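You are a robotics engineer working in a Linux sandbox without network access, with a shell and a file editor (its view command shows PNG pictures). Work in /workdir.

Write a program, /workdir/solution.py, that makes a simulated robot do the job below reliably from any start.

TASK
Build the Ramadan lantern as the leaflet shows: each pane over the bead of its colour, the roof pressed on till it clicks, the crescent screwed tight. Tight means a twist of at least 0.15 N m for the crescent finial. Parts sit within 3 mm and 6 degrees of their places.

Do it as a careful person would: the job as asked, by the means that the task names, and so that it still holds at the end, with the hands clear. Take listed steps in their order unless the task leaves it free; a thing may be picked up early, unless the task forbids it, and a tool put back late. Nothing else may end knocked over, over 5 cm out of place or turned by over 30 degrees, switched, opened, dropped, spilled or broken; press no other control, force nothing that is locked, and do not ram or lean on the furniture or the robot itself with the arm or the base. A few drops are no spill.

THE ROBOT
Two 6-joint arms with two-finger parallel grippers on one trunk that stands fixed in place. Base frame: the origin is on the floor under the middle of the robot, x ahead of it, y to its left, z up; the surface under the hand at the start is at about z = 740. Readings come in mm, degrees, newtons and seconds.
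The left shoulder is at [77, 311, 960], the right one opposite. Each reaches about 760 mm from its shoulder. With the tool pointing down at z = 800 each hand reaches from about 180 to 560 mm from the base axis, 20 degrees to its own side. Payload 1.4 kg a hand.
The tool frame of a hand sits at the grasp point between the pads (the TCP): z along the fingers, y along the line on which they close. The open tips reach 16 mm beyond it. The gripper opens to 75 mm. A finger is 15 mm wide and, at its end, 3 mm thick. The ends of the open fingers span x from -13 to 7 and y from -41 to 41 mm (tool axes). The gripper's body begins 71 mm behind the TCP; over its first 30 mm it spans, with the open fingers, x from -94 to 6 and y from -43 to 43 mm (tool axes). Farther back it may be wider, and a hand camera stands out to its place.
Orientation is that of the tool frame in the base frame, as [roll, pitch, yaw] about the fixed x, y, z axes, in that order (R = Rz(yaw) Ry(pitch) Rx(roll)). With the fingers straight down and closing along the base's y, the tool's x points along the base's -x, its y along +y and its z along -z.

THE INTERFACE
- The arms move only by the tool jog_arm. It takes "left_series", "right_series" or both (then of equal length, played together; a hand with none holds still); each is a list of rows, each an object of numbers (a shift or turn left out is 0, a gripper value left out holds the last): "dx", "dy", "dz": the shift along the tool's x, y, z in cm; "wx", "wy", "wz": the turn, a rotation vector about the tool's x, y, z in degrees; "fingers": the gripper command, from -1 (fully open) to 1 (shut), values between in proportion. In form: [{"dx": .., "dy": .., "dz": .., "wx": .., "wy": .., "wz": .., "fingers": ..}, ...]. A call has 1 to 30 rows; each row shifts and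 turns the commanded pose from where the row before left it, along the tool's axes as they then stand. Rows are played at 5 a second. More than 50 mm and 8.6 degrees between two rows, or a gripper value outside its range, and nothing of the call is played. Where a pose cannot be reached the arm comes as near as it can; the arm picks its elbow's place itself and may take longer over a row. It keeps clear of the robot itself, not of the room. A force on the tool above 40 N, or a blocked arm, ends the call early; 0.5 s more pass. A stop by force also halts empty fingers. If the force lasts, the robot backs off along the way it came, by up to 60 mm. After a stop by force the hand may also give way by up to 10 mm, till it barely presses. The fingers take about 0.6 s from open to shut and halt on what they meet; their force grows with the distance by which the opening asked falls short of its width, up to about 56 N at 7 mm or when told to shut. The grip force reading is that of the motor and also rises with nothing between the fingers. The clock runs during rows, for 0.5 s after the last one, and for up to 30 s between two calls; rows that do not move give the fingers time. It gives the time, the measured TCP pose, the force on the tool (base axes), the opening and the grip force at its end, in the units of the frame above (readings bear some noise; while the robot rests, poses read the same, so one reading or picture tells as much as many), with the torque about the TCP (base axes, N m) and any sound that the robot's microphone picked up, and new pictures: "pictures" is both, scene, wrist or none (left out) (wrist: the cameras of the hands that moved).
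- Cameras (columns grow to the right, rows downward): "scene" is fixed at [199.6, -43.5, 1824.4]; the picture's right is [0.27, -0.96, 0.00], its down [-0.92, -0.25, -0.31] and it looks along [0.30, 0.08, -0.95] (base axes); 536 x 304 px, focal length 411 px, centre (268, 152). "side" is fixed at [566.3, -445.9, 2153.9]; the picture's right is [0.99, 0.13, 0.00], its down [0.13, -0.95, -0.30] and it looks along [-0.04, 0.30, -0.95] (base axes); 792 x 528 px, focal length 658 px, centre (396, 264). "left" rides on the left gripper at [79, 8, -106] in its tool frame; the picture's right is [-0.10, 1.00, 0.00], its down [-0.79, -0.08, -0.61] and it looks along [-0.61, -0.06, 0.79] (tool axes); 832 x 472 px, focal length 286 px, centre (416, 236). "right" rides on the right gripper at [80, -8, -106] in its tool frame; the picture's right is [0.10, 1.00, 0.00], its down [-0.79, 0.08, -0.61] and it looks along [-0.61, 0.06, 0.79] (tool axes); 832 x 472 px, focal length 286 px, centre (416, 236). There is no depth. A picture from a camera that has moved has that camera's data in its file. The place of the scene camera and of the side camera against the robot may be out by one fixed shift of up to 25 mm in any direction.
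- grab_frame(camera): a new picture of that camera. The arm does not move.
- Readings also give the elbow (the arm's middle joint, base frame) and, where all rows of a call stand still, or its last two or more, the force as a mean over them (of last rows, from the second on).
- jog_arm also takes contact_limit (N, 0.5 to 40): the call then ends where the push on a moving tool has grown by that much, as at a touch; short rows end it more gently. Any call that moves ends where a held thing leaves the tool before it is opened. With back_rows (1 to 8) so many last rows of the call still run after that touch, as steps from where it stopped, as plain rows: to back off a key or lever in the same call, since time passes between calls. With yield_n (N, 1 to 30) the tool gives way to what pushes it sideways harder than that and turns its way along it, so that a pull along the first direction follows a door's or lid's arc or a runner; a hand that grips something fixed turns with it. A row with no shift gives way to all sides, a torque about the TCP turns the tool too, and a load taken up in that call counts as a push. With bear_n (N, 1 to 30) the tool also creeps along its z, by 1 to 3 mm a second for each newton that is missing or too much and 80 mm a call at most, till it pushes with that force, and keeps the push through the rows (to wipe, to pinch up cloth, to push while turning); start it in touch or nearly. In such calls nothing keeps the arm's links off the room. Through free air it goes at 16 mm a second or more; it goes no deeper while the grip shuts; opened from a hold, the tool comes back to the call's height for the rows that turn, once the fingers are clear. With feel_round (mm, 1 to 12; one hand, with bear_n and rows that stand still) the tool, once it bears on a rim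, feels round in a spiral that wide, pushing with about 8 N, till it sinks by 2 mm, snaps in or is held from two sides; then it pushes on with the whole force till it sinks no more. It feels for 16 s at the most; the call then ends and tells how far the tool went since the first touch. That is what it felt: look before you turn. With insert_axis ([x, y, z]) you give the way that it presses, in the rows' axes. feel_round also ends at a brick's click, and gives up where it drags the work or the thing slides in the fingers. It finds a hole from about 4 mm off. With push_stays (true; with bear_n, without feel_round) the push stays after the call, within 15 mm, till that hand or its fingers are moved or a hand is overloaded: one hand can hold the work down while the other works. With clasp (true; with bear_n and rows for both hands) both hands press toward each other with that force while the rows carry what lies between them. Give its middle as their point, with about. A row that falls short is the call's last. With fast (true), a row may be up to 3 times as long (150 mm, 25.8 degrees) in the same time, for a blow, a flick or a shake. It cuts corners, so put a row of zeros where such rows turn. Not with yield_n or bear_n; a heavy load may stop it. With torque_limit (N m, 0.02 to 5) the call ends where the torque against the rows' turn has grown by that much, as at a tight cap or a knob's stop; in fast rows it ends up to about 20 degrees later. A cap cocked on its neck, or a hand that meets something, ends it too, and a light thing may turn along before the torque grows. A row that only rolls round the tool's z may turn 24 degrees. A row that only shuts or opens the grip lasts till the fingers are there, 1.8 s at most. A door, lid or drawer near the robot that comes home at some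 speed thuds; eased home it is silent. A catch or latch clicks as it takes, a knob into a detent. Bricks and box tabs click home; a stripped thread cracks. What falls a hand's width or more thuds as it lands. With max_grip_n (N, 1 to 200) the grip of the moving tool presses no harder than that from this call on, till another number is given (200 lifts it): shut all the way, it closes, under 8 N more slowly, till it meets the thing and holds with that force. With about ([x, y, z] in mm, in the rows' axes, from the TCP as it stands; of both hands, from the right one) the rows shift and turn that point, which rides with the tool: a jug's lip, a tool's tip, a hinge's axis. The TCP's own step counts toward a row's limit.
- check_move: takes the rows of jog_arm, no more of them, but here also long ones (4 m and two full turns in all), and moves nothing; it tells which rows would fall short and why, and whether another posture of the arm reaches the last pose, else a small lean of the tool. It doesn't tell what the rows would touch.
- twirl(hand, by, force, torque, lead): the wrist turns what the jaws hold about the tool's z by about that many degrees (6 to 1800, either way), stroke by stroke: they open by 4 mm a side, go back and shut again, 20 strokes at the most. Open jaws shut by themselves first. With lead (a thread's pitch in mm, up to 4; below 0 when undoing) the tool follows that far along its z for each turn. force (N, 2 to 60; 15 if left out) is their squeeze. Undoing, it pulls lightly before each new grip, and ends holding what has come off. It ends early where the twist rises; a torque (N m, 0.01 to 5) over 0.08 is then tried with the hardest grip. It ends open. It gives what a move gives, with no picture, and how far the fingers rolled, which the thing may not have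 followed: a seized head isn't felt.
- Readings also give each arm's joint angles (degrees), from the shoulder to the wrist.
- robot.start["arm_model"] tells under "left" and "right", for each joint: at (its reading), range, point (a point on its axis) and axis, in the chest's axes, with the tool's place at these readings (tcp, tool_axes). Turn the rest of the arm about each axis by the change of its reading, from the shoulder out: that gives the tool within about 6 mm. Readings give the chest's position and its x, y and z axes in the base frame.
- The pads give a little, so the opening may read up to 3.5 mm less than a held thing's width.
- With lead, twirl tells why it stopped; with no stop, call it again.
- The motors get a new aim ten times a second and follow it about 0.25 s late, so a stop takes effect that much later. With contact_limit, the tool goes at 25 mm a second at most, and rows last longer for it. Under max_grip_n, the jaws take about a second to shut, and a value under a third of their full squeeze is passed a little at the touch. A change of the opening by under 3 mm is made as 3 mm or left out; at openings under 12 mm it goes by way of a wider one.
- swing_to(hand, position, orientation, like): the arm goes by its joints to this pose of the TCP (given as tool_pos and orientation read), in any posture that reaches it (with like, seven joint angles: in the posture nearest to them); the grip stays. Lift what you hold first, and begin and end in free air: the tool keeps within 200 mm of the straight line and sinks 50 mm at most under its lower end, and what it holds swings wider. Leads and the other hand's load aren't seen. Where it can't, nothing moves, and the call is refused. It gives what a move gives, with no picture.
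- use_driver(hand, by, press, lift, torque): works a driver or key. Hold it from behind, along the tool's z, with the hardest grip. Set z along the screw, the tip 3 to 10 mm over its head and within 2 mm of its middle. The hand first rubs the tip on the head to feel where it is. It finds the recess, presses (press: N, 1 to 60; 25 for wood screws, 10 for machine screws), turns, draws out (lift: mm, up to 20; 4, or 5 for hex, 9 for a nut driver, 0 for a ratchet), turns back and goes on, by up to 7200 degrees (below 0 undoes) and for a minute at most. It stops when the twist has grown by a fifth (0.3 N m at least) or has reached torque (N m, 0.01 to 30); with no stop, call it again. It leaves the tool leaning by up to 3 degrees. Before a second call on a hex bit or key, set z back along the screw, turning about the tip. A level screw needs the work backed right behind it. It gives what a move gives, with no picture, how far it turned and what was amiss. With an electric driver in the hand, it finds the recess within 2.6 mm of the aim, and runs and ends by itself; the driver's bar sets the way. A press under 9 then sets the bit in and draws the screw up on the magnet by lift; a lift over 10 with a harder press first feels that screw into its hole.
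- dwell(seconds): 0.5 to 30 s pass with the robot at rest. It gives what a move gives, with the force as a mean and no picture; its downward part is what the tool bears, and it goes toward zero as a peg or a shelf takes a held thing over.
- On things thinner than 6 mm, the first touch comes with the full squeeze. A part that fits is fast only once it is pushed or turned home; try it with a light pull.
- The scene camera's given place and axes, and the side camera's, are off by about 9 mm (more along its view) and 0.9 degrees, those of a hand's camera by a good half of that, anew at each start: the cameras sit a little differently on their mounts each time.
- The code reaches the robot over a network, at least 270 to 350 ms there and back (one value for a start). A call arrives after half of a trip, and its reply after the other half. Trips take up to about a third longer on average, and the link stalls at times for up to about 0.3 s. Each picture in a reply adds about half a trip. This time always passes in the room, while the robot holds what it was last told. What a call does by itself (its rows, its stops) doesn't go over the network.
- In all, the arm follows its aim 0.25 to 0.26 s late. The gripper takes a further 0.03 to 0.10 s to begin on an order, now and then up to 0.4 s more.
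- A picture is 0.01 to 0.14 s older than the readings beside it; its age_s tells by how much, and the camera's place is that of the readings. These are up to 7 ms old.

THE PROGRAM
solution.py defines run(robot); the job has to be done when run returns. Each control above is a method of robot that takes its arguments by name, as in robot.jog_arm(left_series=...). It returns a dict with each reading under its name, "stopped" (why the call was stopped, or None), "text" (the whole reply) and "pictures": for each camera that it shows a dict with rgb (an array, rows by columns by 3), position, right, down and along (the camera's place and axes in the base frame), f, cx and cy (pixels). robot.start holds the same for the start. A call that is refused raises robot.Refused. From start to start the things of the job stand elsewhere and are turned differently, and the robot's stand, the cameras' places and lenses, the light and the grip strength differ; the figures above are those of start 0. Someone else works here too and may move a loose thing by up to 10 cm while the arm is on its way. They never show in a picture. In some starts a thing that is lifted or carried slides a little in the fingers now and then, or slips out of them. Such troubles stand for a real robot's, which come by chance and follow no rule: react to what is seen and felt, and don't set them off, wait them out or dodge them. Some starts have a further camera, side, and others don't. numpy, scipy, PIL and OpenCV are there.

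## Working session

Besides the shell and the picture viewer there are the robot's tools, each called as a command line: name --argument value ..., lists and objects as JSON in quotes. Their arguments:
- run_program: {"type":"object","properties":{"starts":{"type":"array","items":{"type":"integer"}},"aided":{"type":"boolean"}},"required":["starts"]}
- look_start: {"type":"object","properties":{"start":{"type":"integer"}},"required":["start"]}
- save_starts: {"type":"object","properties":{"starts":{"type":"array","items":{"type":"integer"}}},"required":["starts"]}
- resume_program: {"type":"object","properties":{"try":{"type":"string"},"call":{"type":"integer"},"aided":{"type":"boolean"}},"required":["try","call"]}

Start 0 reads:
time: 0.0
left_tool_pos: [261.4, 469.5, 972.8]
left_orientation: [179.8, -0.2, -180.0]
left_ft_force: [0.3, 0.4, -0.2]
left_wrist_torque: [0.04, 0.03, -0.01]
left_width: 75.0
left_finger_force: 0.0
left_joint angles: [-34.5, 5.8, 0.0, 100.2, 74.1, 90.3, -34.4]
left_elbow: [98.1, 325.9, 1223.1]
right_tool_pos: [301.0, -142.1, 1020.4]
right_orientation: [179.6, -0.1, -179.9]
right_ft_force: [-0.2, 0.1, 0.0]
right_wrist_torque: [-0.01, -0.01, -0.01]
right_width: 75.0
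right_finger_force: 0.1
right_joint angles: [28.8, 12.4, 0.0, 81.6, 85.9, 89.6, 28.7]
right_elbow: [127.0, -262.8, 1218.0]
chest position: [0.0, -0.0, 960.0]
chest axes: [[1.0, -0.0002, 0.0], [0.0002, 1.0, 0.0], [0.0, 0.0, 1.0]]
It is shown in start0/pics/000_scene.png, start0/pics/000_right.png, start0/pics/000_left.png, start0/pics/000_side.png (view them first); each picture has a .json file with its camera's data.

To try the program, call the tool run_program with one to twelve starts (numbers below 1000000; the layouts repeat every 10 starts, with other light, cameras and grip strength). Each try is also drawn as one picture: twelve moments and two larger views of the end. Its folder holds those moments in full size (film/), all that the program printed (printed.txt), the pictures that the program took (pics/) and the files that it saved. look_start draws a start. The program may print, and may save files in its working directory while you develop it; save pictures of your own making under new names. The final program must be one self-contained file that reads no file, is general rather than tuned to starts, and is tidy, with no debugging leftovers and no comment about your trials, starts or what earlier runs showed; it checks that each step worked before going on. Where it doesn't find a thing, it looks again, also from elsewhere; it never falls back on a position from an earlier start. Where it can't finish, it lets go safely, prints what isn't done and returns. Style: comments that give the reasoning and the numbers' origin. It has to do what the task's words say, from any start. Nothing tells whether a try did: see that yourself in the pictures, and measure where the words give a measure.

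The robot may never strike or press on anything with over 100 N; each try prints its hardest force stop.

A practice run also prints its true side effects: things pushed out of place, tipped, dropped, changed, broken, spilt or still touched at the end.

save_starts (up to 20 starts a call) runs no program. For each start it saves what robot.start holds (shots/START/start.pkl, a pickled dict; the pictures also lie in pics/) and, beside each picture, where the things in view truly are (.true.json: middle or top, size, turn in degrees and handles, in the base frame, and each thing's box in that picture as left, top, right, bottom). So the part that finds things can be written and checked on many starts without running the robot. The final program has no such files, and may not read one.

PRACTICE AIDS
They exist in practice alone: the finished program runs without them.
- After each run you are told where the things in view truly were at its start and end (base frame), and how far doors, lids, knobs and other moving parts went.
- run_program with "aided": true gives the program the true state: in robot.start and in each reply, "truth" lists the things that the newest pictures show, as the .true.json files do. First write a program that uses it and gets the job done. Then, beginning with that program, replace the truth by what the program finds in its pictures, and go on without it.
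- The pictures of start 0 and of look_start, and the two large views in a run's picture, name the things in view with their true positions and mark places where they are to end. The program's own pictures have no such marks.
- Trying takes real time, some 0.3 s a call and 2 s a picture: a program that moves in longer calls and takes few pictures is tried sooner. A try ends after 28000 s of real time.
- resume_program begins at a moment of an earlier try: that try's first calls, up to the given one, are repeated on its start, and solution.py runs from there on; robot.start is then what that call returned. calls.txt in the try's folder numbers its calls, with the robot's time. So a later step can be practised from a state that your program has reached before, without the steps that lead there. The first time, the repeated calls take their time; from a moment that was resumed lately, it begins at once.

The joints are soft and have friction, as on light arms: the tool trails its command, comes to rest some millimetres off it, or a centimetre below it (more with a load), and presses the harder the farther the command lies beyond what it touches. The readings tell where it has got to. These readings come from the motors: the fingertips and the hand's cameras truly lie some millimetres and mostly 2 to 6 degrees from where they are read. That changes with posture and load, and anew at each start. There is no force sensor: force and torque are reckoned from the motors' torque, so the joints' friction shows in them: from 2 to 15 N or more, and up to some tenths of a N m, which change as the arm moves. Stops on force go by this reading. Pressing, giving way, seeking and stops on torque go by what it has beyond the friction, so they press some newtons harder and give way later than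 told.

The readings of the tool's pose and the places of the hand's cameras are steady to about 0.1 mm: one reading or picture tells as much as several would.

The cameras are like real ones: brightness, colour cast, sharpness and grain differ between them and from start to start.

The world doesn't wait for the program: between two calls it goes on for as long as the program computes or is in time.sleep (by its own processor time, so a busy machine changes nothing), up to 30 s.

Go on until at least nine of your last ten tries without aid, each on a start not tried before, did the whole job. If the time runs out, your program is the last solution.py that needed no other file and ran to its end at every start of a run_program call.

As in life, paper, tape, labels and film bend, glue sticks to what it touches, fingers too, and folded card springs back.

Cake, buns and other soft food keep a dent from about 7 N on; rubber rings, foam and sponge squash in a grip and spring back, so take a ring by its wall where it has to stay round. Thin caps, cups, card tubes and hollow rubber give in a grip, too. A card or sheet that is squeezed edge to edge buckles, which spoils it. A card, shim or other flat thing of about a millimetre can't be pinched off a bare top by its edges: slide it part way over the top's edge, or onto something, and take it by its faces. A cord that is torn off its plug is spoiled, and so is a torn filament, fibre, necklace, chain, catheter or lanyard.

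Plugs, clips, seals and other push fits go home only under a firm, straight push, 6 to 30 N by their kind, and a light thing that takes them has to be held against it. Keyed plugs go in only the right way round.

```bash
cd /workdir; ls -laR . | head -50; nproc; free -g; python3 -c "import numpy, scipy, cv2, PIL; print(numpy.__version__, scipy.__version__, cv2.__version__, PIL.__version__)"
```

```text
.:
total 16
drwxr-xr-x  4 agent agent 4096 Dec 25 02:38 .
drwxr-xr-x 22 root  root  4096 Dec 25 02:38 ..
drwxr-xr-x  2 agent agent 4096 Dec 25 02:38 pics
drwxr-xr-x  3 agent agent 4096 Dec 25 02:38 start0

./pics:
total 8
drwxr-xr-x 2 agent agent 4096 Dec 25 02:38 .
drwxr-xr-x 4 agent agent 4096 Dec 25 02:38 ..

./start0:
total 12
drwxr-xr-x 3 agent agent 4096 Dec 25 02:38 .
drwxr-xr-x 4 agent agent 4096 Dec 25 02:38 ..
drwxr-xr-x 2 agent agent 4096 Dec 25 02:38 pics

./start0/pics:
total 1692
drwxr-xr-x 2 agent agent   4096 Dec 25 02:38 .
drwxr-xr-x 3 agent agent   4096 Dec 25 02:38 ..
-rw-r--r-- 1 agent agent    197 Jan  1  1970 000_left.json
-rw-r--r-- 1 agent agent 409578 Jan  1  1970 000_left.png
-rw-r--r-- 1 agent agent    194 Jan  1  1970 000_right.json
-rw-r--r-- 1 agent agent 501329 Jan  1  1970 000_right.png
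-rw-r--r-- 1 agent agent    196 Jan  1  1970 000_scene.json
-rw-r--r-- 1 agent agent 237809 Jan  1  1970 000_scene.png
-rw-r--r-- 1 agent agent    194 Jan  1  1970 000_side.json
-rw-r--r-- 1 agent agent 549751 Jan  1  1970 000_side.png
2
               total        used        free      shared  buff/cache   available
Mem:               3           0           3           0           0           3
Swap:              0           0           0
2.3.5 1.16.1 4.12.0 12.3.0
```

View /workdir/start0/pics/000_scene.png

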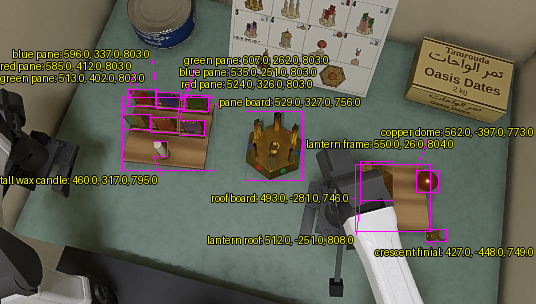

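View /workdir/start0/pics/000_right.png

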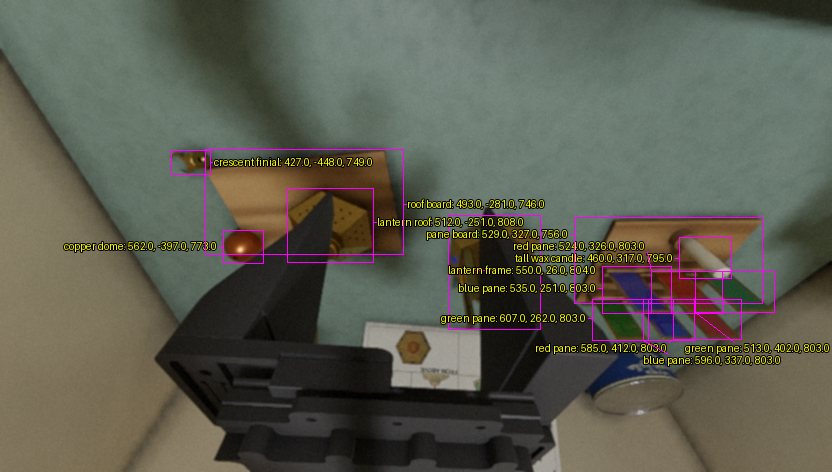

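View /workdir/start0/pics/000_left.png

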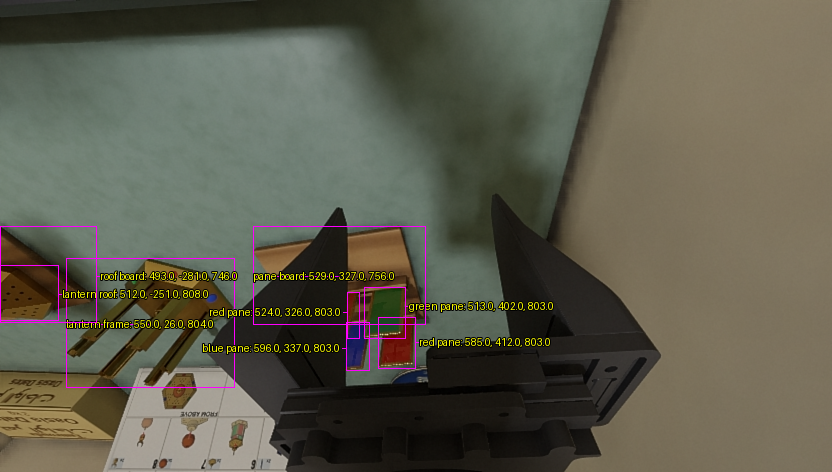

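View /workdir/start0/pics/000_side.png

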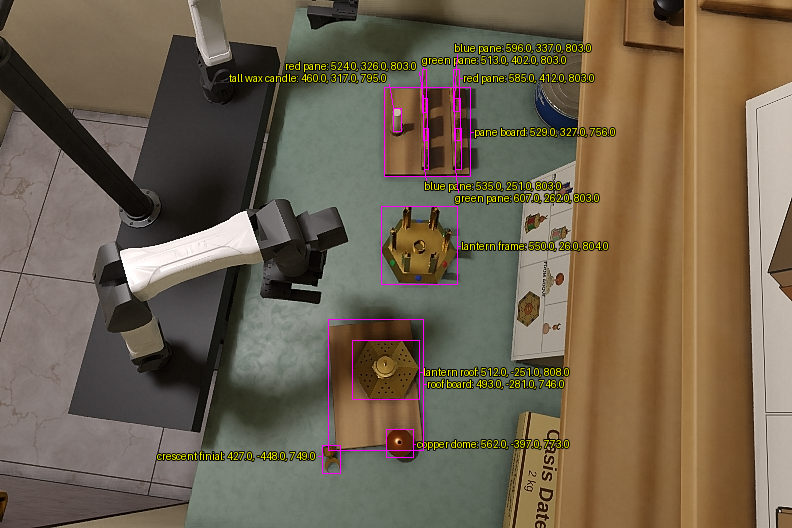

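save_starts --starts '[0,1,2,3,4,5,6,7,8,9,10,11,12,13,14,15,16,17,18,19]'

```text
shots/0: start.pkl, pics/000_scene.true.json, pics/000_right.true.json, pics/000_left.true.json, pics/000_side.true.json
shots/1: start.pkl, pics/000_scene.true.json, pics/000_right.true.json, pics/000_left.true.json, pics/000_side.true.json
shots/2: start.pkl, pics/000_scene.true.json, pics/000_right.true.json, pics/000_left.true.json, pics/000_side.true.json
shots/3: start.pkl, pics/000_scene.true.json, pics/000_right.true.json, pics/000_left.true.json, pics/000_side.true.json
shots/4: start.pkl, pics/000_scene.true.json, pics/000_right.true.json, pics/000_left.true.json, pics/000_side.true.json
shots/5: start.pkl, pics/000_scene.true.json, pics/000_right.true.json, pics/000_left.true.json, pics/000_side.true.json
shots/6: start.pkl, pics/000_scene.true.json, pics/000_right.true.json, pics/000_left.true.json, pics/000_side.true.json
shots/7: start.pkl, pics/000_scene.true.json, pics/000_right.true.json, pics/000_left.true.json, pics/000_side.true.json
shots/8: start.pkl, pics/000_scene.true.json, pics/000_right.true.json, pics/000_left.true.json, pics/000_side.true.json
shots/9: start.pkl, pics/000_scene.true.json, pics/000_right.true.json, pics/000_left.true.json, pics/000_side.true.json
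shots/10: start.pkl, pics/000_scene.true.json, pics/000_right.true.json, pics/000_left.true.json, pics/000_side.true.json
shots/11: start.pkl, pics/000_scene.true.json, pics/000_right.true.json, pics/000_left.true.json, pics/000_side.true.json
shots/12: start.pkl, pics/000_scene.true.json, pics/000_right.true.json, pics/000_left.true.json, pics/000_side.true.json
shots/13: start.pkl, pics/000_scene.true.json, pics/000_right.true.json, pics/000_left.true.json, pics/000_side.true.json
shots/14: start.pkl, pics/000_scene.true.json, pics/000_right.true.json, pics/000_left.true.json, pics/000_side.true.json
shots/15: start.pkl, pics/000_scene.true.json, pics/000_right.true.json, pics/000_left.true.json, pics/000_side.true.json
shots/16: start.pkl, pics/000_scene.true.json, pics/000_right.true.json, pics/000_left.true.json, pics/000_side.true.json
shots/17: start.pkl, pics/000_scene.true.json, pics/000_right.true.json, pics/000_left.true.json, pics/000_side.true.json
shots/18: start.pkl, pics/000_scene.true.json, pics/000_right.true.json, pics/000_left.true.json, pics/000_side.true.json
shots/19: start.pkl, pics/000_scene.true.json, pics/000_right.true.json, pics/000_left.true.json, pics/000_side.true.json
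```

```bash
cd /workdir; cat start0/pics/*.json; ls shots shots/0 shots/0/pics; cat shots/0/pics/*scene*.true.json
```

```text
{"position": [181.4, 476.4, 1079.7], "right": [0.0969, 0.9953, 0.0023], "down": [0.7884, -0.0782, 0.6101], "along": [0.6075, -0.0573, -0.7923], "f": 286.2, "cx": 416.0, "cy": 236.0, "age_s": 0.047}{"position": [221.3, -151.5, 1126.9], "right": [-0.0996, 0.995, 0.008], "down": [0.7869, 0.0738, 0.6126], "along": [0.609, 0.0673, -0.7903], "f": 286.2, "cx": 416.0, "cy": 236.0, "age_s": 0.035}{"position": [199.6, -43.5, 1824.4], "right": [0.2669, -0.9637, 0.0], "down": [-0.9157, -0.2536, -0.3119], "along": [0.3005, 0.0832, -0.9501], "f": 411.2, "cx": 268.0, "cy": 152.0, "age_s": 0.029}{"position": [566.3, -445.9, 2153.9], "right": [0.991, 0.1342, 0.0], "down": [0.128, -0.9452, -0.3003], "along": [-0.0403, 0.2976, -0.9538], "f": 657.9, "cx": 396.0, "cy": 264.0, "age_s": 0.039}shots:
0
1
10
11
12
13
14
15
16
17
18
19
2
3
4
5
6
7
8
9

shots/0:
pics
start.pkl

shots/0/pics:
000_left.json
000_left.png
000_left.true.json
000_right.json
000_right.png
000_right.true.json
000_scene.json
000_scene.png
000_scene.true.json
000_side.json
000_side.png
000_side.true.json
{"time_s": 0.0, "things": [{"name": "lantern frame", "centre": [550.0, 26.0, 804.0], "size": [173.0, 150.0, 128.0], "yaw": -114.0, "tilt": 0, "foot_top_z": [740.0, 868.0], "box": [245, 111, 302, 180]}, {"name": "tall wax candle", "centre": [460.0, 317.0, 795.0], "size": [20.0, 20.0, 86.0], "yaw": -82.0, "tilt": 0, "foot_top_z": [752.0, 838.0], "box": [153, 141, 167, 156]}, {"name": "red pane", "centre": [524.0, 326.0, 803.0], "size": [52.0, 4.0, 102.0], "yaw": -82.0, "tilt": 0, "foot_top_z": [752.0, 854.0], "box": [150, 117, 177, 132]}, {"name": "green pane", "centre": [513.0, 402.0, 803.0], "size":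 [52.0, 4.0, 102.0], "yaw": -82.0, "tilt": 0, "foot_top_z": [752.0, 854.0], "box": [122, 114, 150, 129]}, {"name": "blue pane", "centre": [535.0, 251.0, 803.0], "size": [52.0, 4.0, 102.0], "yaw": -82.0, "tilt": 0, "foot_top_z": [752.0, 854.0], "box": [179, 120, 204, 135]}, {"name": "red pane", "centre": [585.0, 412.0, 803.0], "size": [52.0, 4.0, 102.0], "yaw": -82.0, "tilt": 0, "foot_top_z": [752.0, 854.0], "box": [128, 89, 155, 106]}, {"name": "green pane", "centre": [607.0, 262.0, 803.0], "size": [52.0, 4.0, 102.0], "yaw": -82.0, "tilt": 0, "foot_top_z": [752.0, 854.0], "box": [184, 95, 208, 111]}, {"name": "blue pane", "centre": [596.0, 337.0, 803.0], "size": [52.0, 4.0, 102.0], "yaw": -82.0, "tilt": 0, "foot_top_z": [752.0, 854.0], "box": [156, 92, 181, 108]}, {"name": "copper dome", "centre": [562.0, -397.0, 773.0], "size": [56.0, 56.0, 42.0], "yaw": 117.0, "tilt": 0, "foot_top_z": [752.0, 794.0], "box": [416, 170, 438, 192]}, {"name": "lantern roof", "centre": [512.0, -251.0, 808.0], "size": [141.0, 122.0, 112.0], "yaw": -111.0, "tilt": 0, "foot_top_z": [752.0, 864.0], "box": [360, 161, 393, 200]}, {"name": "crescent finial", "centre": [427.0, -448.0, 749.0], "size": [32.0, 24.0, 54.0], "yaw": 22.0, "tilt": 106, "foot_top_z": [730.0, 767.0], "box": [425, 229, 446, 241]}, {"name": "roof board", "centre": [493.0, -281.0, 746.0], "size": [260.0, 180.0, 12.0], "yaw": -77.0, "tilt": 0, "foot_top_z": [740.0, 752.0], "box": [355, 164, 430, 231]}, {"name": "pane board", "centre": [529.0, 327.0, 756.0], "size": [230.0, 200.0, 32.0], "yaw": -82.0, "tilt": 0, "foot_top_z": [740.0, 772.0], "box": [122, 97, 215, 170]}]}
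```

```bash
cd /workdir; cat > tools_show.py <<'E'
import json,glob,pickle
for s in range(20):
    th={}
    allt=[]
    for f in sorted(glob.glob(f'shots/{s}/pics/*.true.json')):
        for t in json.load(open(f))['things']:
            k=(t['name'],tuple(t['centre']))
            if k not in th: th[k]=t
    st=pickle.load(open(f'shots/{s}/start.pkl','rb'))
    print('==',s, list(st['pictures']), st['left_tool_pos'], st['right_tool_pos'], st['chest position'])
    for k,t in sorted(th.items()):
        print('  ',t['name'],t['centre'],t['size'],t['yaw'],t['tilt'],t['foot_top_z'], {a:b for a,b in t.items() if a not in('name','centre','size','yaw','tilt','foot_top_z','box')})
E
python3 tools_show.py | head -170; python3 -c "
import pickle
st=pickle.load(open('shots/0/start.pkl','rb'))
for k,v in st.items():
    if k!='pictures': print(k,repr(v))
print({k:(v if k!='rgb' else v.shape) for k,v in st['pictures']['left'].items()})
"
```

```text
== 0 ['scene', 'right', 'left', 'side'] [261.4, 469.5, 972.8] [301.0, -142.1, 1020.4] [0.0, -0.0, 960.0]
   blue pane [535.0, 251.0, 803.0] [52.0, 4.0, 102.0] -82.0 0 [752.0, 854.0] {}
   blue pane [596.0, 337.0, 803.0] [52.0, 4.0, 102.0] -82.0 0 [752.0, 854.0] {}
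   copper dome [562.0, -397.0, 773.0] [56.0, 56.0, 42.0] 117.0 0 [752.0, 794.0] {}
   crescent finial [427.0, -448.0, 749.0] [32.0, 24.0, 54.0] 22.0 106 [730.0, 767.0] {}
   green pane [513.0, 402.0, 803.0] [52.0, 4.0, 102.0] -82.0 0 [752.0, 854.0] {}
   green pane [607.0, 262.0, 803.0] [52.0, 4.0, 102.0] -82.0 0 [752.0, 854.0] {}
   lantern frame [550.0, 26.0, 804.0] [173.0, 150.0, 128.0] -114.0 0 [740.0, 868.0] {}
   lantern roof [512.0, -251.0, 808.0] [141.0, 122.0, 112.0] -111.0 0 [752.0, 864.0] {}
   pane board [529.0, 327.0, 756.0] [230.0, 200.0, 32.0] -82.0 0 [740.0, 772.0] {}
   red pane [524.0, 326.0, 803.0] [52.0, 4.0, 102.0] -82.0 0 [752.0, 854.0] {}
   red pane [585.0, 412.0, 803.0] [52.0, 4.0, 102.0] -82.0 0 [752.0, 854.0] {}
   roof board [493.0, -281.0, 746.0] [260.0, 180.0, 12.0] -77.0 0 [740.0, 752.0] {}
   tall wax candle [460.0, 317.0, 795.0] [20.0, 20.0, 86.0] -82.0 0 [752.0, 838.0] {}
== 1 ['scene', 'right', 'left', 'side'] [249.4, 478.9, 1020.7] [274.8, -444.5, 972.1] [-0.1, -0.0, 960.0]
   blue pane [469.0, 297.0, 803.0] [52.0, 4.0, 102.0] -91.0 0 [752.0, 854.0] {}
   blue pane [543.0, 372.0, 803.0] [52.0, 4.0, 102.0] -91.0 0 [752.0, 854.0] {}
   copper dome [504.0, -382.0, 768.0] [56.0, 56.0, 42.0] 42.0 22 [734.0, 803.0] {}
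   crescent finial [432.0, -379.0, 756.0] [32.0, 24.0, 54.0] 8.0 124 [731.0, 781.0] {}
   green pane [471.0, 449.0, 803.0] [52.0, 4.0, 102.0] -91.0 0 [752.0, 854.0] {}
   green pane [542.0, 296.0, 803.0] [52.0, 4.0, 102.0] -91.0 0 [752.0, 854.0] {}
   lantern frame [557.0, 27.0, 804.0] [173.0, 150.0, 128.0] 81.0 0 [740.0, 868.0] {}
   lantern roof [492.0, -185.0, 808.0] [141.0, 122.0, 112.0] -87.0 0 [752.0, 864.0] {}
   pane board [475.0, 373.0, 756.0] [230.0, 200.0, 32.0] -91.0 0 [740.0, 772.0] {}
   red pane [470.0, 373.0, 803.0] [52.0, 4.0, 102.0] -91.0 0 [752.0, 854.0] {}
   red pane [544.0, 448.0, 803.0] [52.0, 4.0, 102.0] -91.0 0 [752.0, 854.0] {}
   roof board [495.0, -237.0, 746.0] [260.0, 180.0, 12.0] -87.0 0 [740.0, 752.0] {}
   tall wax candle [405.0, 374.0, 795.0] [20.0, 20.0, 86.0] -91.0 0 [752.0, 838.0] {}
== 2 ['scene', 'right', 'left', 'side'] [261.7, 465.8, 972.2] [316.2, -106.7, 974.6] [-0.1, -0.2, 960.1]
   blue pane [531.0, 255.0, 803.0] [52.0, 4.0, 102.0] -84.0 0 [752.0, 854.0] {}
   blue pane [596.0, 338.0, 803.0] [52.0, 4.0, 102.0] -84.0 0 [752.0, 854.0] {}
   copper dome [436.0, -422.0, 768.0] [56.0, 56.0, 42.0] -24.0 20 [735.0, 801.0] {}
   crescent finial [510.0, -383.0, 761.0] [32.0, 24.0, 54.0] -16.0 106 [742.0, 779.0] {}
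   green pane [516.0, 406.0, 803.0] [52.0, 4.0, 102.0] -84.0 0 [752.0, 854.0] {}
   green pane [604.0, 262.0, 803.0] [52.0, 4.0, 102.0] -84.0 0 [752.0, 854.0] {}
   lantern frame [526.0, -15.0, 804.0] [173.0, 150.0, 128.0] 114.0 0 [740.0, 868.0] {}
   lantern roof [486.0, -247.0, 808.0] [141.0, 122.0, 112.0] 139.0 0 [752.0, 864.0] {}
   pane board [529.0, 331.0, 756.0] [230.0, 200.0, 32.0] -84.0 0 [740.0, 772.0] {}
   red pane [524.0, 330.0, 803.0] [52.0, 4.0, 102.0] -84.0 0 [752.0, 854.0] {}
   red pane [588.0, 413.0, 803.0] [52.0, 4.0, 102.0] -84.0 0 [752.0, 854.0] {}
   roof board [535.0, -300.0, 746.0] [260.0, 180.0, 12.0] -90.0 0 [740.0, 752.0] {}
   tall wax candle [459.0, 323.0, 795.0] [20.0, 20.0, 86.0] -84.0 0 [752.0, 838.0] {}
== 3 ['scene', 'right', 'left', 'side'] [262.8, 464.4, 973.3] [251.1, -104.6, 1020.6] [-0.2, -0.1, 960.2]
   blue pane [483.0, 212.0, 803.0] [52.0, 4.0, 102.0] -80.0 0 [752.0, 854.0] {}
   blue pane [542.0, 299.0, 803.0] [52.0, 4.0, 102.0] -80.0 0 [752.0, 854.0] {}
   copper dome [515.0, -321.0, 773.0] [56.0, 56.0, 42.0] -173.0 0 [752.0, 794.0] {}
   crescent finial [378.0, -323.0, 753.0] [32.0, 24.0, 54.0] 56.0 88 [740.0, 766.0] {}
   green pane [457.0, 361.0, 803.0] [52.0, 4.0, 102.0] -80.0 0 [752.0, 854.0] {}
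   green pane [555.0, 224.0, 803.0] [52.0, 4.0, 102.0] -80.0 0 [752.0, 854.0] {}
   lantern frame [564.0, -31.0, 804.0] [173.0, 150.0, 128.0] -11.0 0 [740.0, 868.0] {}
   lantern roof [401.0, -477.0, 803.0] [141.0, 122.0, 112.0] -64.0 6 [739.0, 868.0] {}
   pane board [475.0, 287.0, 756.0] [230.0, 200.0, 32.0] -80.0 0 [740.0, 772.0] {}
   red pane [470.0, 286.0, 803.0] [52.0, 4.0, 102.0] -80.0 0 [752.0, 854.0] {}
   red pane [529.0, 374.0, 803.0] [52.0, 4.0, 102.0] -80.0 0 [752.0, 854.0] {}
   roof board [485.0, -346.0, 746.0] [260.0, 180.0, 12.0] -84.0 0 [740.0, 752.0] {}
   tall wax candle [406.0, 275.0, 795.0] [20.0, 20.0, 86.0] -80.0 0 [752.0, 838.0] {}
== 4 ['scene', 'right', 'left', 'side'] [265.0, 461.4, 971.8] [302.4, -139.2, 974.4] [0.0, -0.0, 959.8]
   blue pane [483.0, 254.0, 803.0] [52.0, 4.0, 102.0] -85.0 0 [752.0, 854.0] {}
   blue pane [549.0, 336.0, 803.0] [52.0, 4.0, 102.0] -85.0 0 [752.0, 854.0] {}
   copper dome [518.0, -421.0, 773.0] [56.0, 56.0, 42.0] -132.0 0 [752.0, 794.0] {}
   crescent finial [384.0, -438.0, 749.0] [32.0, 24.0, 54.0] -109.0 106 [730.0, 767.0] {}
   green pane [470.0, 406.0, 803.0] [52.0, 4.0, 102.0] -85.0 0 [752.0, 854.0] {}
   green pane [556.0, 261.0, 803.0] [52.0, 4.0, 102.0] -85.0 0 [752.0, 854.0] {}
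   lantern frame [516.0, -16.0, 804.0] [173.0, 150.0, 128.0] 88.0 0 [740.0, 868.0] {}
   lantern roof [396.0, -270.0, 808.0] [141.0, 122.0, 112.0] -59.0 0 [752.0, 864.0] {}
   pane board [482.0, 331.0, 756.0] [230.0, 200.0, 32.0] -85.0 0 [740.0, 772.0] {}
   red pane [477.0, 330.0, 803.0] [52.0, 4.0, 102.0] -85.0 0 [752.0, 854.0] {}
   red pane [543.0, 412.0, 803.0] [52.0, 4.0, 102.0] -85.0 0 [752.0, 854.0] {}
   roof board [485.0, -300.0, 746.0] [260.0, 180.0, 12.0] -90.0 0 [740.0, 752.0] {}
   tall wax candle [412.0, 324.0, 795.0] [20.0, 20.0, 86.0] -85.0 0 [752.0, 838.0] {}
== 5 ['scene', 'right', 'left', 'side'] [299.0, 404.2, 970.4] [334.5, -319.7, 974.3] [-0.1, 0.1, 960.0]
   blue pane [516.0, 98.0, 803.0] [52.0, 4.0, 102.0] -91.0 0 [752.0, 854.0] {}
   blue pane [590.0, 173.0, 803.0] [52.0, 4.0, 102.0] -91.0 0 [752.0, 854.0] {}
   copper dome [596.0, -596.0, 768.0] [56.0, 56.0, 42.0] 47.0 22 [734.0, 803.0] {}
   crescent finial [426.0, -553.0, 749.0] [32.0, 24.0, 54.0] -10.0 106 [730.0, 767.0] {}
   green pane [518.0, 250.0, 803.0] [52.0, 4.0, 102.0] -91.0 0 [752.0, 854.0] {}
   green pane [589.0, 97.0, 803.0] [52.0, 4.0, 102.0] -91.0 0 [752.0, 854.0] {}
   lantern frame [521.0, -134.0, 804.0] [173.0, 150.0, 128.0] -140.0 0 [740.0, 868.0] {}
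   lantern roof [465.0, -392.0, 808.0] [141.0, 122.0, 112.0] 127.0 0 [752.0, 864.0] {}
   pane board [522.0, 174.0, 756.0] [230.0, 200.0, 32.0] -91.0 0 [740.0, 772.0] {}
   red pane [517.0, 174.0, 803.0] [52.0, 4.0, 102.0] -91.0 0 [752.0, 854.0] {}
   red pane [591.0, 249.0, 803.0] [52.0, 4.0, 102.0] -91.0 0 [752.0, 854.0] {}
   roof board [535.0, -450.0, 746.0] [260.0, 180.0, 12.0] -90.0 0 [740.0, 752.0] {}
   tall wax candle [452.0, 175.0, 795.0] [20.0, 20.0, 86.0] -91.0 0 [752.0, 838.0] {}
== 6 ['scene', 'right', 'left', 'side'] [268.0, 456.5, 972.5] [339.6, -200.3, 974.2] [0.0, -0.1, 960.1]
   blue pane [467.0, 224.0, 803.0] [52.0, 4.0, 102.0] -94.0 0 [752.0, 854.0] {}
   blue pane [546.0, 294.0, 803.0] [52.0, 4.0, 102.0] -94.0 0 [752.0, 854.0] {}
   copper dome [530.0, -418.0, 773.0] [56.0, 56.0, 42.0] -118.0 0 [752.0, 794.0] {}
   crescent finial [415.0, -485.0, 753.0] [32.0, 24.0, 54.0] -129.0 88 [739.0, 767.0] {}
   green pane [479.0, 376.0, 803.0] [52.0, 4.0, 102.0] -94.0 0 [752.0, 854.0] {}
   green pane [540.0, 218.0, 803.0] [52.0, 4.0, 102.0] -94.0 0 [752.0, 854.0] {}
   lantern frame [557.0, 13.0, 804.0] [173.0, 150.0, 128.0] -72.0 0 [740.0, 868.0] {}
   lantern roof [393.0, -300.0, 807.0] [141.0, 122.0, 112.0] -121.0 9 [738.0, 876.0] {}
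   pane board [478.0, 299.0, 756.0] [230.0, 200.0, 32.0] -94.0 0 [740.0, 772.0] {}
   red pane [473.0, 300.0, 803.0] [52.0, 4.0, 102.0] -94.0 0 [752.0, 854.0] {}
   red pane [552.0, 370.0, 803.0] [52.0, 4.0, 102.0] -94.0 0 [752.0, 854.0] {}
   roof board [489.0, -359.0, 746.0] [260.0, 180.0, 12.0] -97.0 0 [740.0, 752.0] {}
   tall wax candle [408.0, 305.0, 795.0] [20.0, 20.0, 86.0] -94.0 0 [752.0, 838.0] {}
== 7 ['scene', 'right', 'left', 'side'] [297.8, 400.9, 996.9] [347.8, -234.3, 1002.9] [-0.0, -0.0, 960.0]
   blue pane [483.0, 132.0, 803.0] [52.0, 4.0, 102.0] -86.0 0 [752.0, 854.0] {}
   blue pane [550.0, 213.0, 803.0] [52.0, 4.0, 102.0] -86.0 0 [752.0, 854.0] {}
   copper dome [504.0, -575.0, 773.0] [56.0, 56.0, 42.0] 171.0 0 [752.0, 794.0] {}
   crescent finial [410.0, -515.0, 761.0] [32.0, 24.0, 54.0] -166.0 106 [742.0, 779.0] {}
   green pane [472.0, 284.0, 803.0] [52.0, 4.0, 102.0] -86.0 0 [752.0, 854.0] {}
   green pane [555.0, 137.0, 803.0] [52.0, 4.0, 102.0] -86.0 0 [752.0, 854.0] {}
   lantern frame [420.0, -155.0, 804.0] [173.0, 150.0, 128.0] 116.0 0 [740.0, 868.0] {}
   lantern roof [505.0, -421.0, 808.0] [141.0, 122.0, 112.0] -101.0 0 [752.0, 864.0] {}
   pane board [482.0, 208.0, 756.0] [230.0, 200.0, 32.0] -86.0 0 [740.0, 772.0] {}
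   red pane [477.0, 208.0, 803.0] [52.0, 4.0, 102.0] -86.0 0 [752.0, 854.0] {}
   red pane [545.0, 289.0, 803.0] [52.0, 4.0, 102.0] -86.0 0 [752.0, 854.0] {}
   roof board [496.0, -473.0, 746.0] [260.0, 180.0, 12.0] -101.0 0 [740.0, 752.0] {}
   tall wax candle [412.0, 203.0, 795.0] [20.0, 20.0, 86.0] -86.0 0 [752.0, 838.0] {}
== 8 ['scene', 'right', 'left', 'side'] [295.0, 412.7, 972.9] [220.1, -508.4, 996.4] [0.2, -0.1, 959.9]
   blue pane [478.0, 118.0, 803.0] [52.0, 4.0, 102.0] -85.0 0 [752.0, 854.0] {}
   blue pane [544.0, 200.0, 803.0] [52.0, 4.0, 102.0] -85.0 0 [752.0, 854.0] {}
   copper dome [549.0, -572.0, 773.0] [56.0, 56.0, 42.0] 25.0 2 [751.0, 795.0] {}
   crescent finial [576.0, -412.0, 753.0] [32.0, 24.0, 54.0] -105.0 87 [740.0, 767.0] {}
   green pane [464.0, 269.0, 803.0] [52.0, 4.0, 102.0] -85.0 0 [752.0, 854.0] {}
   green pane [550.0, 124.0, 803.0] [52.0, 4.0, 102.0] -85.0 0 [752.0, 854.0] {}
   lantern frame [464.0, -145.0, 804.0] [173.0, 150.0, 128.0] 147.0 0 [740.0, 868.0] {}
   lantern roof [436.0, -395.0, 808.0] [141.0, 122.0, 112.0] 145.0 0 [752.0, 864.0] {}
   pane board [476.0, 194.0, 756.0] [230.0, 200.0, 32.0] -85.0 0 [740.0, 772.0] {}
   red pane [471.0, 194.0, 803.0] [52.0, 4.0, 102.0] -85.0 0 [752.0, 854.0] {}
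   red pane [537.0, 276.0, 803.0] [52.0, 4.0, 102.0] -85.0 0 [752.0, 854.0] {}
   roof board [482.0, -452.0, 746.0] [260.0, 180.0, 12.0] -95.0 0 [740.0, 752.0] {}
   tall wax candle [406.0, 188.0, 795.0] [20.0, 20.0, 86.0] -85.0 0 [752.0, 838.0] {}
== 9 ['scene', 'right', 'left', 'side'] [274.9, 449.5, 972.5] [300.2, -142.9, 974.2] [0.1, -0.1, 960.0]
   blue pane [488.0, 225.0, 803.0] [52.0, 4.0, 102.0] -81.0 0 [752.0, 854.0] {}
   blue pane [548.0, 312.0, 803.0] [52.0, 4.0, 102.0] -81.0 0 [752.0, 854.0] {}
   copper dome [508.0, -488.0, 768.0] [56.0, 56.0, 42.0] 89.0 20 [738.0, 798.0] {}
   crescent finial [408.0, -404.0, 757.0] [32.0, 24.0, 54.0] -56.0 119 [729.0, 786.0] {}
   green pane [464.0, 375.0, 803.0] [52.0, 4.0, 102.0] -81.0 0 [752.0, 854.0] {}
   green pane [560.0, 237.0, 803.0] [52.0, 4.0, 102.0] -81.0 0 [752.0, 854.0] {}
   lantern frame [527.0, -68.0, 804.0] [173.0, 150.0, 128.0] 47.0 0 [740.0, 868.0] {}
   lantern roof [517.0, -289.0, 808.0] [141.0, 122.0, 112.0] -174.0 0 [752.0, 864.0] {}
   pane board [481.0, 301.0, 756.0] [230.0, 200.0, 32.0] -81.0 0 [740.0, 772.0] {}
   red pane [476.0, 300.0, 803.0] [52.0, 4.0, 102.0] -81.0 0 [752.0, 854.0] {}
   red pane [536.0, 387.0, 803.0] [52.0, 4.0, 102.0] -81.0 0 [752.0, 854.0] {}
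   roof board [501.0, -339.0, 746.0] [260.0, 180.0, 12.0] -94.0 0 [740.0, 752.0] {}
   tall wax candle [411.0, 290.0, 795.0] [20.0, 20.0, 86.0] -81.0 0 [752.0, 838.0] {}
== 10 ['scene', 'right', 'left', 'side'] [261.2, 467.4, 1020.9] [264.0, -458.0, 1006.1] [0.1, -0.1, 960.0]
   blue pane [535.0, 251.0, 803.0] [52.0, 4.0, 102.0] -82.0 0 [752.0, 854.0] {}
   blue pane [596.0, 337.0, 803.0] [52.0, 4.0, 102.0] -82.0 0 [752.0, 854.0] {}
   copper dome [562.0, -397.0, 773.0] [56.0, 56.0, 42.0] 117.0 0 [752.0, 794.0] {}
   crescent finial [427.0, -448.0, 749.0] [32.0, 24.0, 54.0] 22.0 106 [730.0, 767.0] {}
   green pane [513.0, 402.0, 803.0] [52.0, 4.0, 102.0] -82.0 0 [752.0, 854.0] {}
   green pane [607.0, 262.0, 803.0] [52.0, 4.0, 102.0] -82.0 0 [752.0, 854.0] {}
   lantern frame [550.0, 26.0, 804.0] [173.0, 150.0, 128.0] -114.0 0 [740.0, 868.0] {}
   lantern roof [512.0, -251.0, 808.0] [141.0, 122.0, 112.0] -111.0 0 [752.0, 864.0] {}
   pane board [529.0, 327.0, 756.0] [230.0, 200.0, 32.0] -82.0 0 [740.0, 772.0] {}
   red pane [524.0, 326.0, 803.0] [52.0, 4.0, 102.0] -82.0 0 [752.0, 854.0] {}
   red pane [585.0, 412.0, 803.0] [52.0, 4.0, 102.0] -82.0 0 [752.0, 854.0] {}
   roof board [493.0, -281.0, 746.0] [260.0, 180.0, 12.0] -77.0 0 [740.0, 752.0] {}
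   tall wax candle [460.0, 317.0, 795.0] [20.0, 20.0, 86.0] -82.0 0 [752.0, 838.0] {}
== 11 ['scene', 'right', 'left', 'side'] [249.0, 478.3, 972.6] [303.0, -135.4, 974.7] [-0.1, 0.1, 960.0]
   blue pane [469.0, 297.0, 803.0] [52.0, 4.0, 102.0] -91.0 0 [752.0, 854.0] {}
   blue pane [543.0, 372.0, 803.0] [52.0, 4.0, 102.0] -91.0 0 [752.0, 854.0] {}
   copper dome [504.0, -382.0, 768.0] [56.0, 56.0, 42.0] 42.0 22 [734.0, 803.0] {}
   crescent finial [432.0, -379.0, 756.0] [32.0, 24.0, 54.0] 8.0 124 [731.0, 781.0] {}
   green pane [471.0, 449.0, 803.0] [52.0, 4.0, 102.0] -91.0 0 [752.0, 854.0] {}
   green pane [542.0, 296.0, 803.0] [52.0, 4.0, 102.0] -91.0 0 [752.0, 854.0] {}
   lantern frame [557.0, 27.0, 804.0] [173.0, 150.0, 128.0] 81.0 0 [740.0, 868.0] {}
   lantern roof [492.0, -185.0, 808.0] [141.0, 122.0, 112.0] -87.0 0 [752.0, 864.0] {}
   pane board [475.0, 373.0, 756.0] [230.0, 200.0, 32.0] -91.0 0 [740.0, 772.0] {}
   red pane [470.0, 373.0, 803.0] [52.0, 4.0, 102.0] -91.0 0 [752.0, 854.0] {}
   red pane [544.0, 448.0, 803.0] [52.0, 4.0, 102.0] -91.0 0 [752.0, 854.0] {}
   roof board [495.0, -237.0, 746.0] [260.0, 180.0, 12.0] -87.0 0 [740.0, 752.0] {}
   tall wax candle [405.0, 374.0, 795.0] [20.0, 20.0, 86.0] -91.0 0 [752.0, 838.0] {}
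== 12 ['scene', 'right', 'left', 'side'] [262.3, 466.3, 972.6] [316.8, -102.5, 974.4] [0.1, 0.0, 960.0]
   blue pane [531.0, 255.0, 803.0] [52.0, 4.0, 102.0] -84.0 0 [752.0, 854.0] {}
stopped None
text 'time: 0.0\nleft_tool_pos: [261.4, 469.5, 972.8]\nleft_orientation: [179.8, -0.2, -180.0]\nleft_ft_force: [0.3, 0.4, -0.2]\nleft_wrist_torque: [0.04, 0.03, -0.01]\nleft_width: 75.0\nleft_finger_force: 0.0\nleft_joint angles: [-34.5, 5.8, 0.0, 100.2, 74.1, 90.3, -34.4]\nleft_elbow: [98.1, 325.9, 1223.1]\nright_tool_pos: [301.0, -142.1, 1020.4]\nright_orientation: [179.6, -0.1, -179.9]\nright_ft_force: [-0.2, 0.1, 0.0]\nright_wrist_torque: [-0.01, -0.01, -0.01]\nright_width: 75.0\nright_finger_force: 0.1\nright_joint angles: [28.8, 12.4, 0.0, 81.6, 85.9, 89.6, 28.7]\nright_elbow: [127.0, -262.8, 1218.0]\nchest position: [0.0, -0.0, 960.0]\nchest axes: [[1.0, -0.0002, 0.0], [0.0002, 1.0, 0.0], [0.0, 0.0, 1.0]]'
time 0.0
left_tool_pos [261.4, 469.5, 972.8]
left_orientation [179.8, -0.2, -180.0]
left_ft_force [0.3, 0.4, -0.2]
left_wrist_torque [0.04, 0.03, -0.01]
left_width 75.0
left_finger_force 0.0
left_joint angles [-34.5, 5.8, 0.0, 100.2, 74.1, 90.3, -34.4]
left_elbow [98.1, 325.9, 1223.1]
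right_tool_pos [301.0, -142.1, 1020.4]
right_orientation [179.6, -0.1, -179.9]
right_ft_force [-0.2, 0.1, 0.0]
right_wrist_torque [-0.01, -0.01, -0.01]
right_width 75.0
right_finger_force 0.1
right_joint angles [28.8, 12.4, 0.0, 81.6, 85.9, 89.6, 28.7]
right_elbow [127.0, -262.8, 1218.0]
chest position [0.0, -0.0, 960.0]
chest axes [[1.0, -0.0002, 0.0], [0.0002, 1.0, 0.0], [0.0, 0.0, 1.0]]
arm_model {'left': {'at': [-34.47, 5.75, 0.0, 100.22, 74.14, 90.26, -34.45], 'range': [[-148.0, 173.0], [-88.0, 118.0], [0.0, 0.0], [2.0, 175.0], [-88.0, 88.0], [2.0, 178.0], [-118.0, 118.0]], 'point': [[60.0, 300.0, -40.9], [76.5, 311.3, 0.0], [76.5, 311.3, 0.0], [98.3, 326.3, 262.7], [306.1, 468.9, 252.9], [338.5, 491.2, 178.9], [305.8, 469.0, 143.6]], 'axis': [[0.0, 0.0, -1.0], [-0.566, 0.8244, 0.0], [0.0, 0.0, 0.0], [-0.566, 0.8244, 0.0], [-0.566, 0.8244, 0.0], [0.8244, 0.566, -0.0019], [0.0042, -0.0027, 1.0]], 'slides': [False, False, False, False, False, False, False], 'tcp': [261.3, 469.3, 12.8], 'tool_axes': [[-1.0, -0.0004, 0.0042], [-0.0004, 1.0, 0.0027], [-0.0042, 0.0027, -1.0]]}, 'right': {'at': [28.8, 12.43, 0.0, 81.56, 85.87, 89.56, 28.69], 'range': [[-148.0, 173.0], [-88.0, 118.0], [0.0, 0.0], [2.0, 175.0], [-88.0, 88.0], [2.0, 178.0], [-118.0, 118.0]], 'point': [[60.0, -300.0, -40.9], [77.5, -290.3, 0.0], [77.5, -290.3, 0.0], [127.3, -263.0, 257.8], [345.2, -143.2, 300.6], [379.9, -124.1, 226.7], [345.3, -142.9, 191.3]], 'axis': [[0.0, 0.0, 1.0], [-0.4818, 0.8763, 0.0], [0.0, 0.0, 0.0], [-0.4818, 0.8763, 0.0], [-0.4818, 0.8763, 0.0], [-0.8763, -0.4818, -0.0023], [-0.0016, 0.0078, -1.0]], 'slides': [False, False, False, False, False, False, False], 'tcp': [301.0, -141.9, 60.4], 'tool_axes': [[-1.0, -0.0019, 0.0016], [-0.0019, 1.0, 0.0078], [-0.0016, 0.0078, -1.0]]}}
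{'position': array([ 181.4,  476.4, 1079.7]), 'right': array([0.0969, 0.9953, 0.0023]), 'down': array([ 0.7884, -0.0782,  0.6101]), 'along': array([ 0.6075, -0.0573, -0.7923]), 'f': 286.2, 'cx': 416.0, 'cy': 236.0, 'age_s': 0.047, 'rgb': (472, 832, 3)}
```

```bash
cd /workdir; python3 -c "
from PIL import Image
for c in ['scene','side']:
    im=Image.open(f'shots/0/pics/000_{c}.png'); im.resize((im.width*3 if c=='scene' else im.width*2,im.height*3 if c=='scene' else im.height*2),Image.LANCZOS).save(f'pics/s0_{c}.png')
W=Image.new('RGB',(536*3,304*4))
for s in range(10):
    W.paste(Image.open(f'shots/{s}/pics/000_scene.png'),((s%3)*536,(s//3)*304))
W.save('pics/all_scene.png')
"; for s in $(seq 0 19); do cat shots/$s/pics/000_scene.json; echo; done;  for s in $(seq 0 19); do cat shots/$s/pics/000_left.json; echo; done
```

```text
{"position": [199.6, -43.5, 1824.4], "right": [0.2669, -0.9637, 0.0], "down": [-0.9157, -0.2536, -0.3119], "along": [0.3005, 0.0832, -0.9501], "f": 411.2, "cx": 268.0, "cy": 152.0, "age_s": 0.029}
{"position": [133.5, 137.2, 1800.3], "right": [-0.4637, -0.886, 0.0], "down": [-0.8443, 0.4419, -0.303], "along": [0.2685, -0.1405, -0.953], "f": 355.5, "cx": 268.0, "cy": 152.0, "age_s": 0.025}
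{"position": [145.7, -76.1, 1792.0], "right": [0.3022, -0.9533, 0.0], "down": [-0.9072, -0.2876, -0.3071], "along": [0.2927, 0.0928, -0.9517], "f": 318.5, "cx": 268.0, "cy": 152.0, "age_s": 0.087}
{"position": [184.9, 435.8, 1716.7], "right": [-0.8382, -0.5454, 0.0], "down": [-0.4649, 0.7145, -0.5228], "along": [0.2851, -0.4382, -0.8524], "f": 359.1, "cx": 268.0, "cy": 152.0, "age_s": 0.125}
{"position": [149.8, -178.5, 1775.4], "right": [0.4517, -0.8922, 0.0], "down": [-0.843, -0.4268, -0.3274], "along": [0.2921, 0.1479, -0.9449], "f": 350.3, "cx": 268.0, "cy": 152.0, "age_s": 0.059}
{"position": [42.5, -30.5, 1464.5], "right": [-0.3255, -0.9456, 0.0], "down": [-0.7753, 0.2669, -0.5724], "along": [0.5413, -0.1863, -0.82], "f": 188.5, "cx": 268.0, "cy": 152.0, "age_s": 0.131}
{"position": [64.0, 406.1, 1655.5], "right": [-0.7602, -0.6497, 0.0], "down": [-0.5645, 0.6606, -0.495], "along": [0.3216, -0.3763, -0.8689], "f": 323.8, "cx": 268.0, "cy": 152.0, "age_s": 0.091}
{"position": [230.1, -43.1, 1858.2], "right": [-0.4449, -0.8956, 0.0], "down": [-0.8789, 0.4366, -0.1921], "along": [0.172, -0.0854, -0.9814], "f": 348.6, "cx": 268.0, "cy": 152.0, "age_s": 0.108}
{"position": [240.6, -347.6, 1833.0], "right": [0.6717, -0.7408, 0.0], "down": [-0.6998, -0.6345, -0.3281], "along": [0.2431, 0.2204, -0.9446], "f": 415.9, "cx": 268.0, "cy": 152.0, "age_s": 0.098}
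{"position": [133.3, -471.2, 1693.7], "right": [0.7844, -0.6203, 0.0], "down": [-0.5394, -0.6821, -0.4937], "along": [0.3062, 0.3872, -0.8696], "f": 287.2, "cx": 268.0, "cy": 152.0, "age_s": 0.102}
{"position": [259.3, 481.7, 1706.3], "right": [-0.891, -0.4541, 0.0], "down": [-0.3818, 0.749, -0.5415], "along": [0.2459, -0.4824, -0.8407], "f": 313.3, "cx": 268.0, "cy": 152.0, "age_s": 0.096}
{"position": [47.7, 4.4, 1464.7], "right": [0.0465, -0.9989, 0.0], "down": [-0.8184, -0.0381, -0.5734], "along": [0.5728, 0.0267, -0.8193], "f": 219.0, "cx": 268.0, "cy": 152.0, "age_s": 0.034}
{"position": [186.1, -75.7, 1806.2], "right": [0.3522, -0.9359, 0.0], "down": [-0.9038, -0.3401, -0.2599], "along": [0.2432, 0.0915, -0.9656], "f": 302.9, "cx": 268.0, "cy": 152.0, "age_s": 0.076}
{"position": [3.2, -503.6, 1654.3], "right": [0.6986, -0.7155, 0.0], "down": [-0.5741, -0.5605, -0.5968], "along": [0.4271, 0.4169, -0.8024], "f": 327.5, "cx": 268.0, "cy": 152.0, "age_s": 0.068}
{"position": [40.7, -6.1, 1458.0], "right": [-0.0694, -0.9976, 0.0], "down": [-0.8569, 0.0596, -0.512], "along": [0.5107, -0.0356, -0.859], "f": 237.7, "cx": 268.0, "cy": 152.0, "age_s": 0.046}
{"position": [65.0, 323.9, 1681.4], "right": [-0.6691, -0.7432, 0.0], "down": [-0.5668, 0.5103, -0.6468], "along": [0.4807, -0.4328, -0.7627], "f": 393.8, "cx": 268.0, "cy": 152.0, "age_s": 0.056}
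{"position": [114.7, -162.3, 2163.8], "right": [0.4756, -0.8796, 0.0], "down": [-0.8511, -0.4602, -0.2526], "along": [0.2222, 0.1201, -0.9676], "f": 417.6, "cx": 268.0, "cy": 152.0, "age_s": 0.043}
{"position": [-21.5, 335.1, 1639.9], "right": [-0.6108, -0.7918, 0.0], "down": [-0.5944, 0.4585, -0.6607], "along": [0.5231, -0.4035, -0.7507], "f": 417.6, "cx": 268.0, "cy": 152.0, "age_s": 0.102}
{"position": [156.7, -575.5, 1707.9], "right": [0.8015, -0.598, 0.0], "down": [-0.5164, -0.692, -0.5044], "along": [0.3017, 0.4043, -0.8635], "f": 314.4, "cx": 268.0, "cy": 152.0, "age_s": 0.112}
{"position": [92.2, 374.8, 1687.8], "right": [-0.6586, -0.7525, 0.0], "down": [-0.6468, 0.5661, -0.511], "along": [0.3845, -0.3365, -0.8596], "f": 291.5, "cx": 268.0, "cy": 152.0, "age_s": 0.036}
{"position": [181.4, 476.4, 1079.7], "right": [0.0969, 0.9953, 0.0023], "down": [0.7884, -0.0782, 0.6101], "along": [0.6075, -0.0573, -0.7923], "f": 286.2, "cx": 416.0, "cy": 236.0, "age_s": 0.047}
{"position": [169.6, 486.0, 1127.1], "right": [0.0936, 0.9956, 0.0086], "down": [0.7874, -0.0793, 0.6113], "along": [0.6093, -0.0504, -0.7913], "f": 286.2, "cx": 416.0, "cy": 236.0, "age_s": 0.028}
{"position": [182.2, 472.8, 1079.3], "right": [0.0979, 0.9952, 0.0099], "down": [0.7894, -0.0837, 0.6082], "along": [0.606, -0.0518, -0.7937], "f": 286.2, "cx": 416.0, "cy": 236.0, "age_s": 0.044}
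{"position": [183.9, 471.4, 1079.9], "right": [0.0951, 0.9955, 0.0048], "down": [0.7879, -0.0782, 0.6109], "along": [0.6084, -0.0543, -0.7917], "f": 286.2, "cx": 416.0, "cy": 236.0, "age_s": 0.097}
{"position": [184.7, 467.3, 1078.5], "right": [0.0955, 0.9954, 0.0103], "down": [0.7881, -0.0819, 0.61], "along": [0.608, -0.0501, -0.7923], "f": 286.2, "cx": 416.0, "cy": 236.0, "age_s": 0.042}
{"position": [219.1, 411.4, 1077.3], "right": [0.0951, 0.9954, 0.0103], "down": [0.7886, -0.0816, 0.6095], "along": [0.6075, -0.0499, -0.7927], "f": 286.2, "cx": 416.0, "cy": 236.0, "age_s": 0.111}
{"position": [190.0, 463.4, 1079.4], "right": [0.0957, 0.9953, 0.0118], "down": [0.7917, -0.0833, 0.6052], "along": [0.6034, -0.0485, -0.796], "f": 286.2, "cx": 416.0, "cy": 236.0, "age_s": 0.03}
{"position": [219.0, 406.5, 1104.3], "right": [0.0949, 0.9955, 0.0076], "down": [0.7918, -0.0801, 0.6056], "along": [0.6034, -0.0515, -0.7957], "f": 286.2, "cx": 416.0, "cy": 236.0, "age_s": 0.124}
{"position": [216.2, 418.6, 1079.5], "right": [0.0922, 0.9957, 0.0097], "down": [0.7873, -0.0789, 0.6115], "along": [0.6097, -0.0487, -0.7912], "f": 286.2, "cx": 416.0, "cy": 236.0, "age_s": 0.02}
{"position": [196.5, 455.7, 1079.3], "right": [0.095, 0.9954, 0.0106], "down": [0.7891, -0.0818, 0.6089], "along": [0.607, -0.0495, -0.7932], "f": 286.2, "cx": 416.0, "cy": 236.0, "age_s": 0.112}
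{"position": [181.0, 474.4, 1127.2], "right": [0.097, 0.9953, 0.0089], "down": [0.7868, -0.0822, 0.6117], "along": [0.6095, -0.0523, -0.791], "f": 286.2, "cx": 416.0, "cy": 236.0, "age_s": 0.03}
{"position": [169.5, 484.6, 1079.3], "right": [0.0953, 0.9955, 0.0061], "down": [0.7877, -0.0791, 0.6109], "along": [0.6086, -0.0534, -0.7917], "f": 286.2, "cx": 416.0, "cy": 236.0, "age_s": 0.037}
{"position": [183.3, 471.9, 1079.4], "right": [0.0974, 0.9952, 0.01], "down": [0.7875, -0.0832, 0.6107], "along": [0.6086, -0.0516, -0.7919], "f": 286.2, "cx": 416.0, "cy": 236.0, "age_s": 0.092}
{"position": [183.4, 470.4, 1080.1], "right": [0.097, 0.9952, 0.0066], "down": [0.7864, -0.0807, 0.6125], "along": [0.6102, -0.0542, -0.7904], "f": 286.2, "cx": 416.0, "cy": 236.0, "age_s": 0.031}
{"position": [184.1, 465.8, 1108.6], "right": [0.0945, 0.9955, 0.0116], "down": [0.7887, -0.082, 0.6093], "along": [0.6074, -0.0484, -0.7929], "f": 286.2, "cx": 416.0, "cy": 236.0, "age_s": 0.037}
{"position": [219.2, 411.0, 1077.0], "right": [0.0964, 0.9952, 0.0116], "down": [0.7883, -0.0834, 0.6096], "along": [0.6077, -0.0497, -0.7926], "f": 286.2, "cx": 416.0, "cy": 236.0, "age_s": 0.051}
{"position": [190.4, 464.2, 1079.5], "right": [0.0963, 0.9953, 0.0112], "down": [0.7904, -0.0832, 0.6069], "along": [0.605, -0.0497, -0.7947], "f": 286.2, "cx": 416.0, "cy": 236.0, "age_s": 0.026}
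{"position": [219.8, 408.1, 1079.1], "right": [0.0965, 0.9953, 0.0074], "down": [0.7913, -0.0813, 0.6059], "along": [0.6038, -0.0526, -0.7955], "f": 286.2, "cx": 416.0, "cy": 236.0, "age_s": 0.033}
{"position": [216.3, 419.0, 1110.0], "right": [0.0907, 0.9959, 0.01], "down": [0.7876, -0.078, 0.6113], "along": [0.6095, -0.0475, -0.7914], "f": 286.2, "cx": 416.0, "cy": 236.0, "age_s": 0.097}
{"position": [196.1, 456.1, 1079.5], "right": [0.0945, 0.9954, 0.0128], "down": [0.7893, -0.0827, 0.6084], "along": [0.6067, -0.0474, -0.7936], "f": 286.2, "cx": 416.0, "cy": 236.0, "age_s": 0.048}
```

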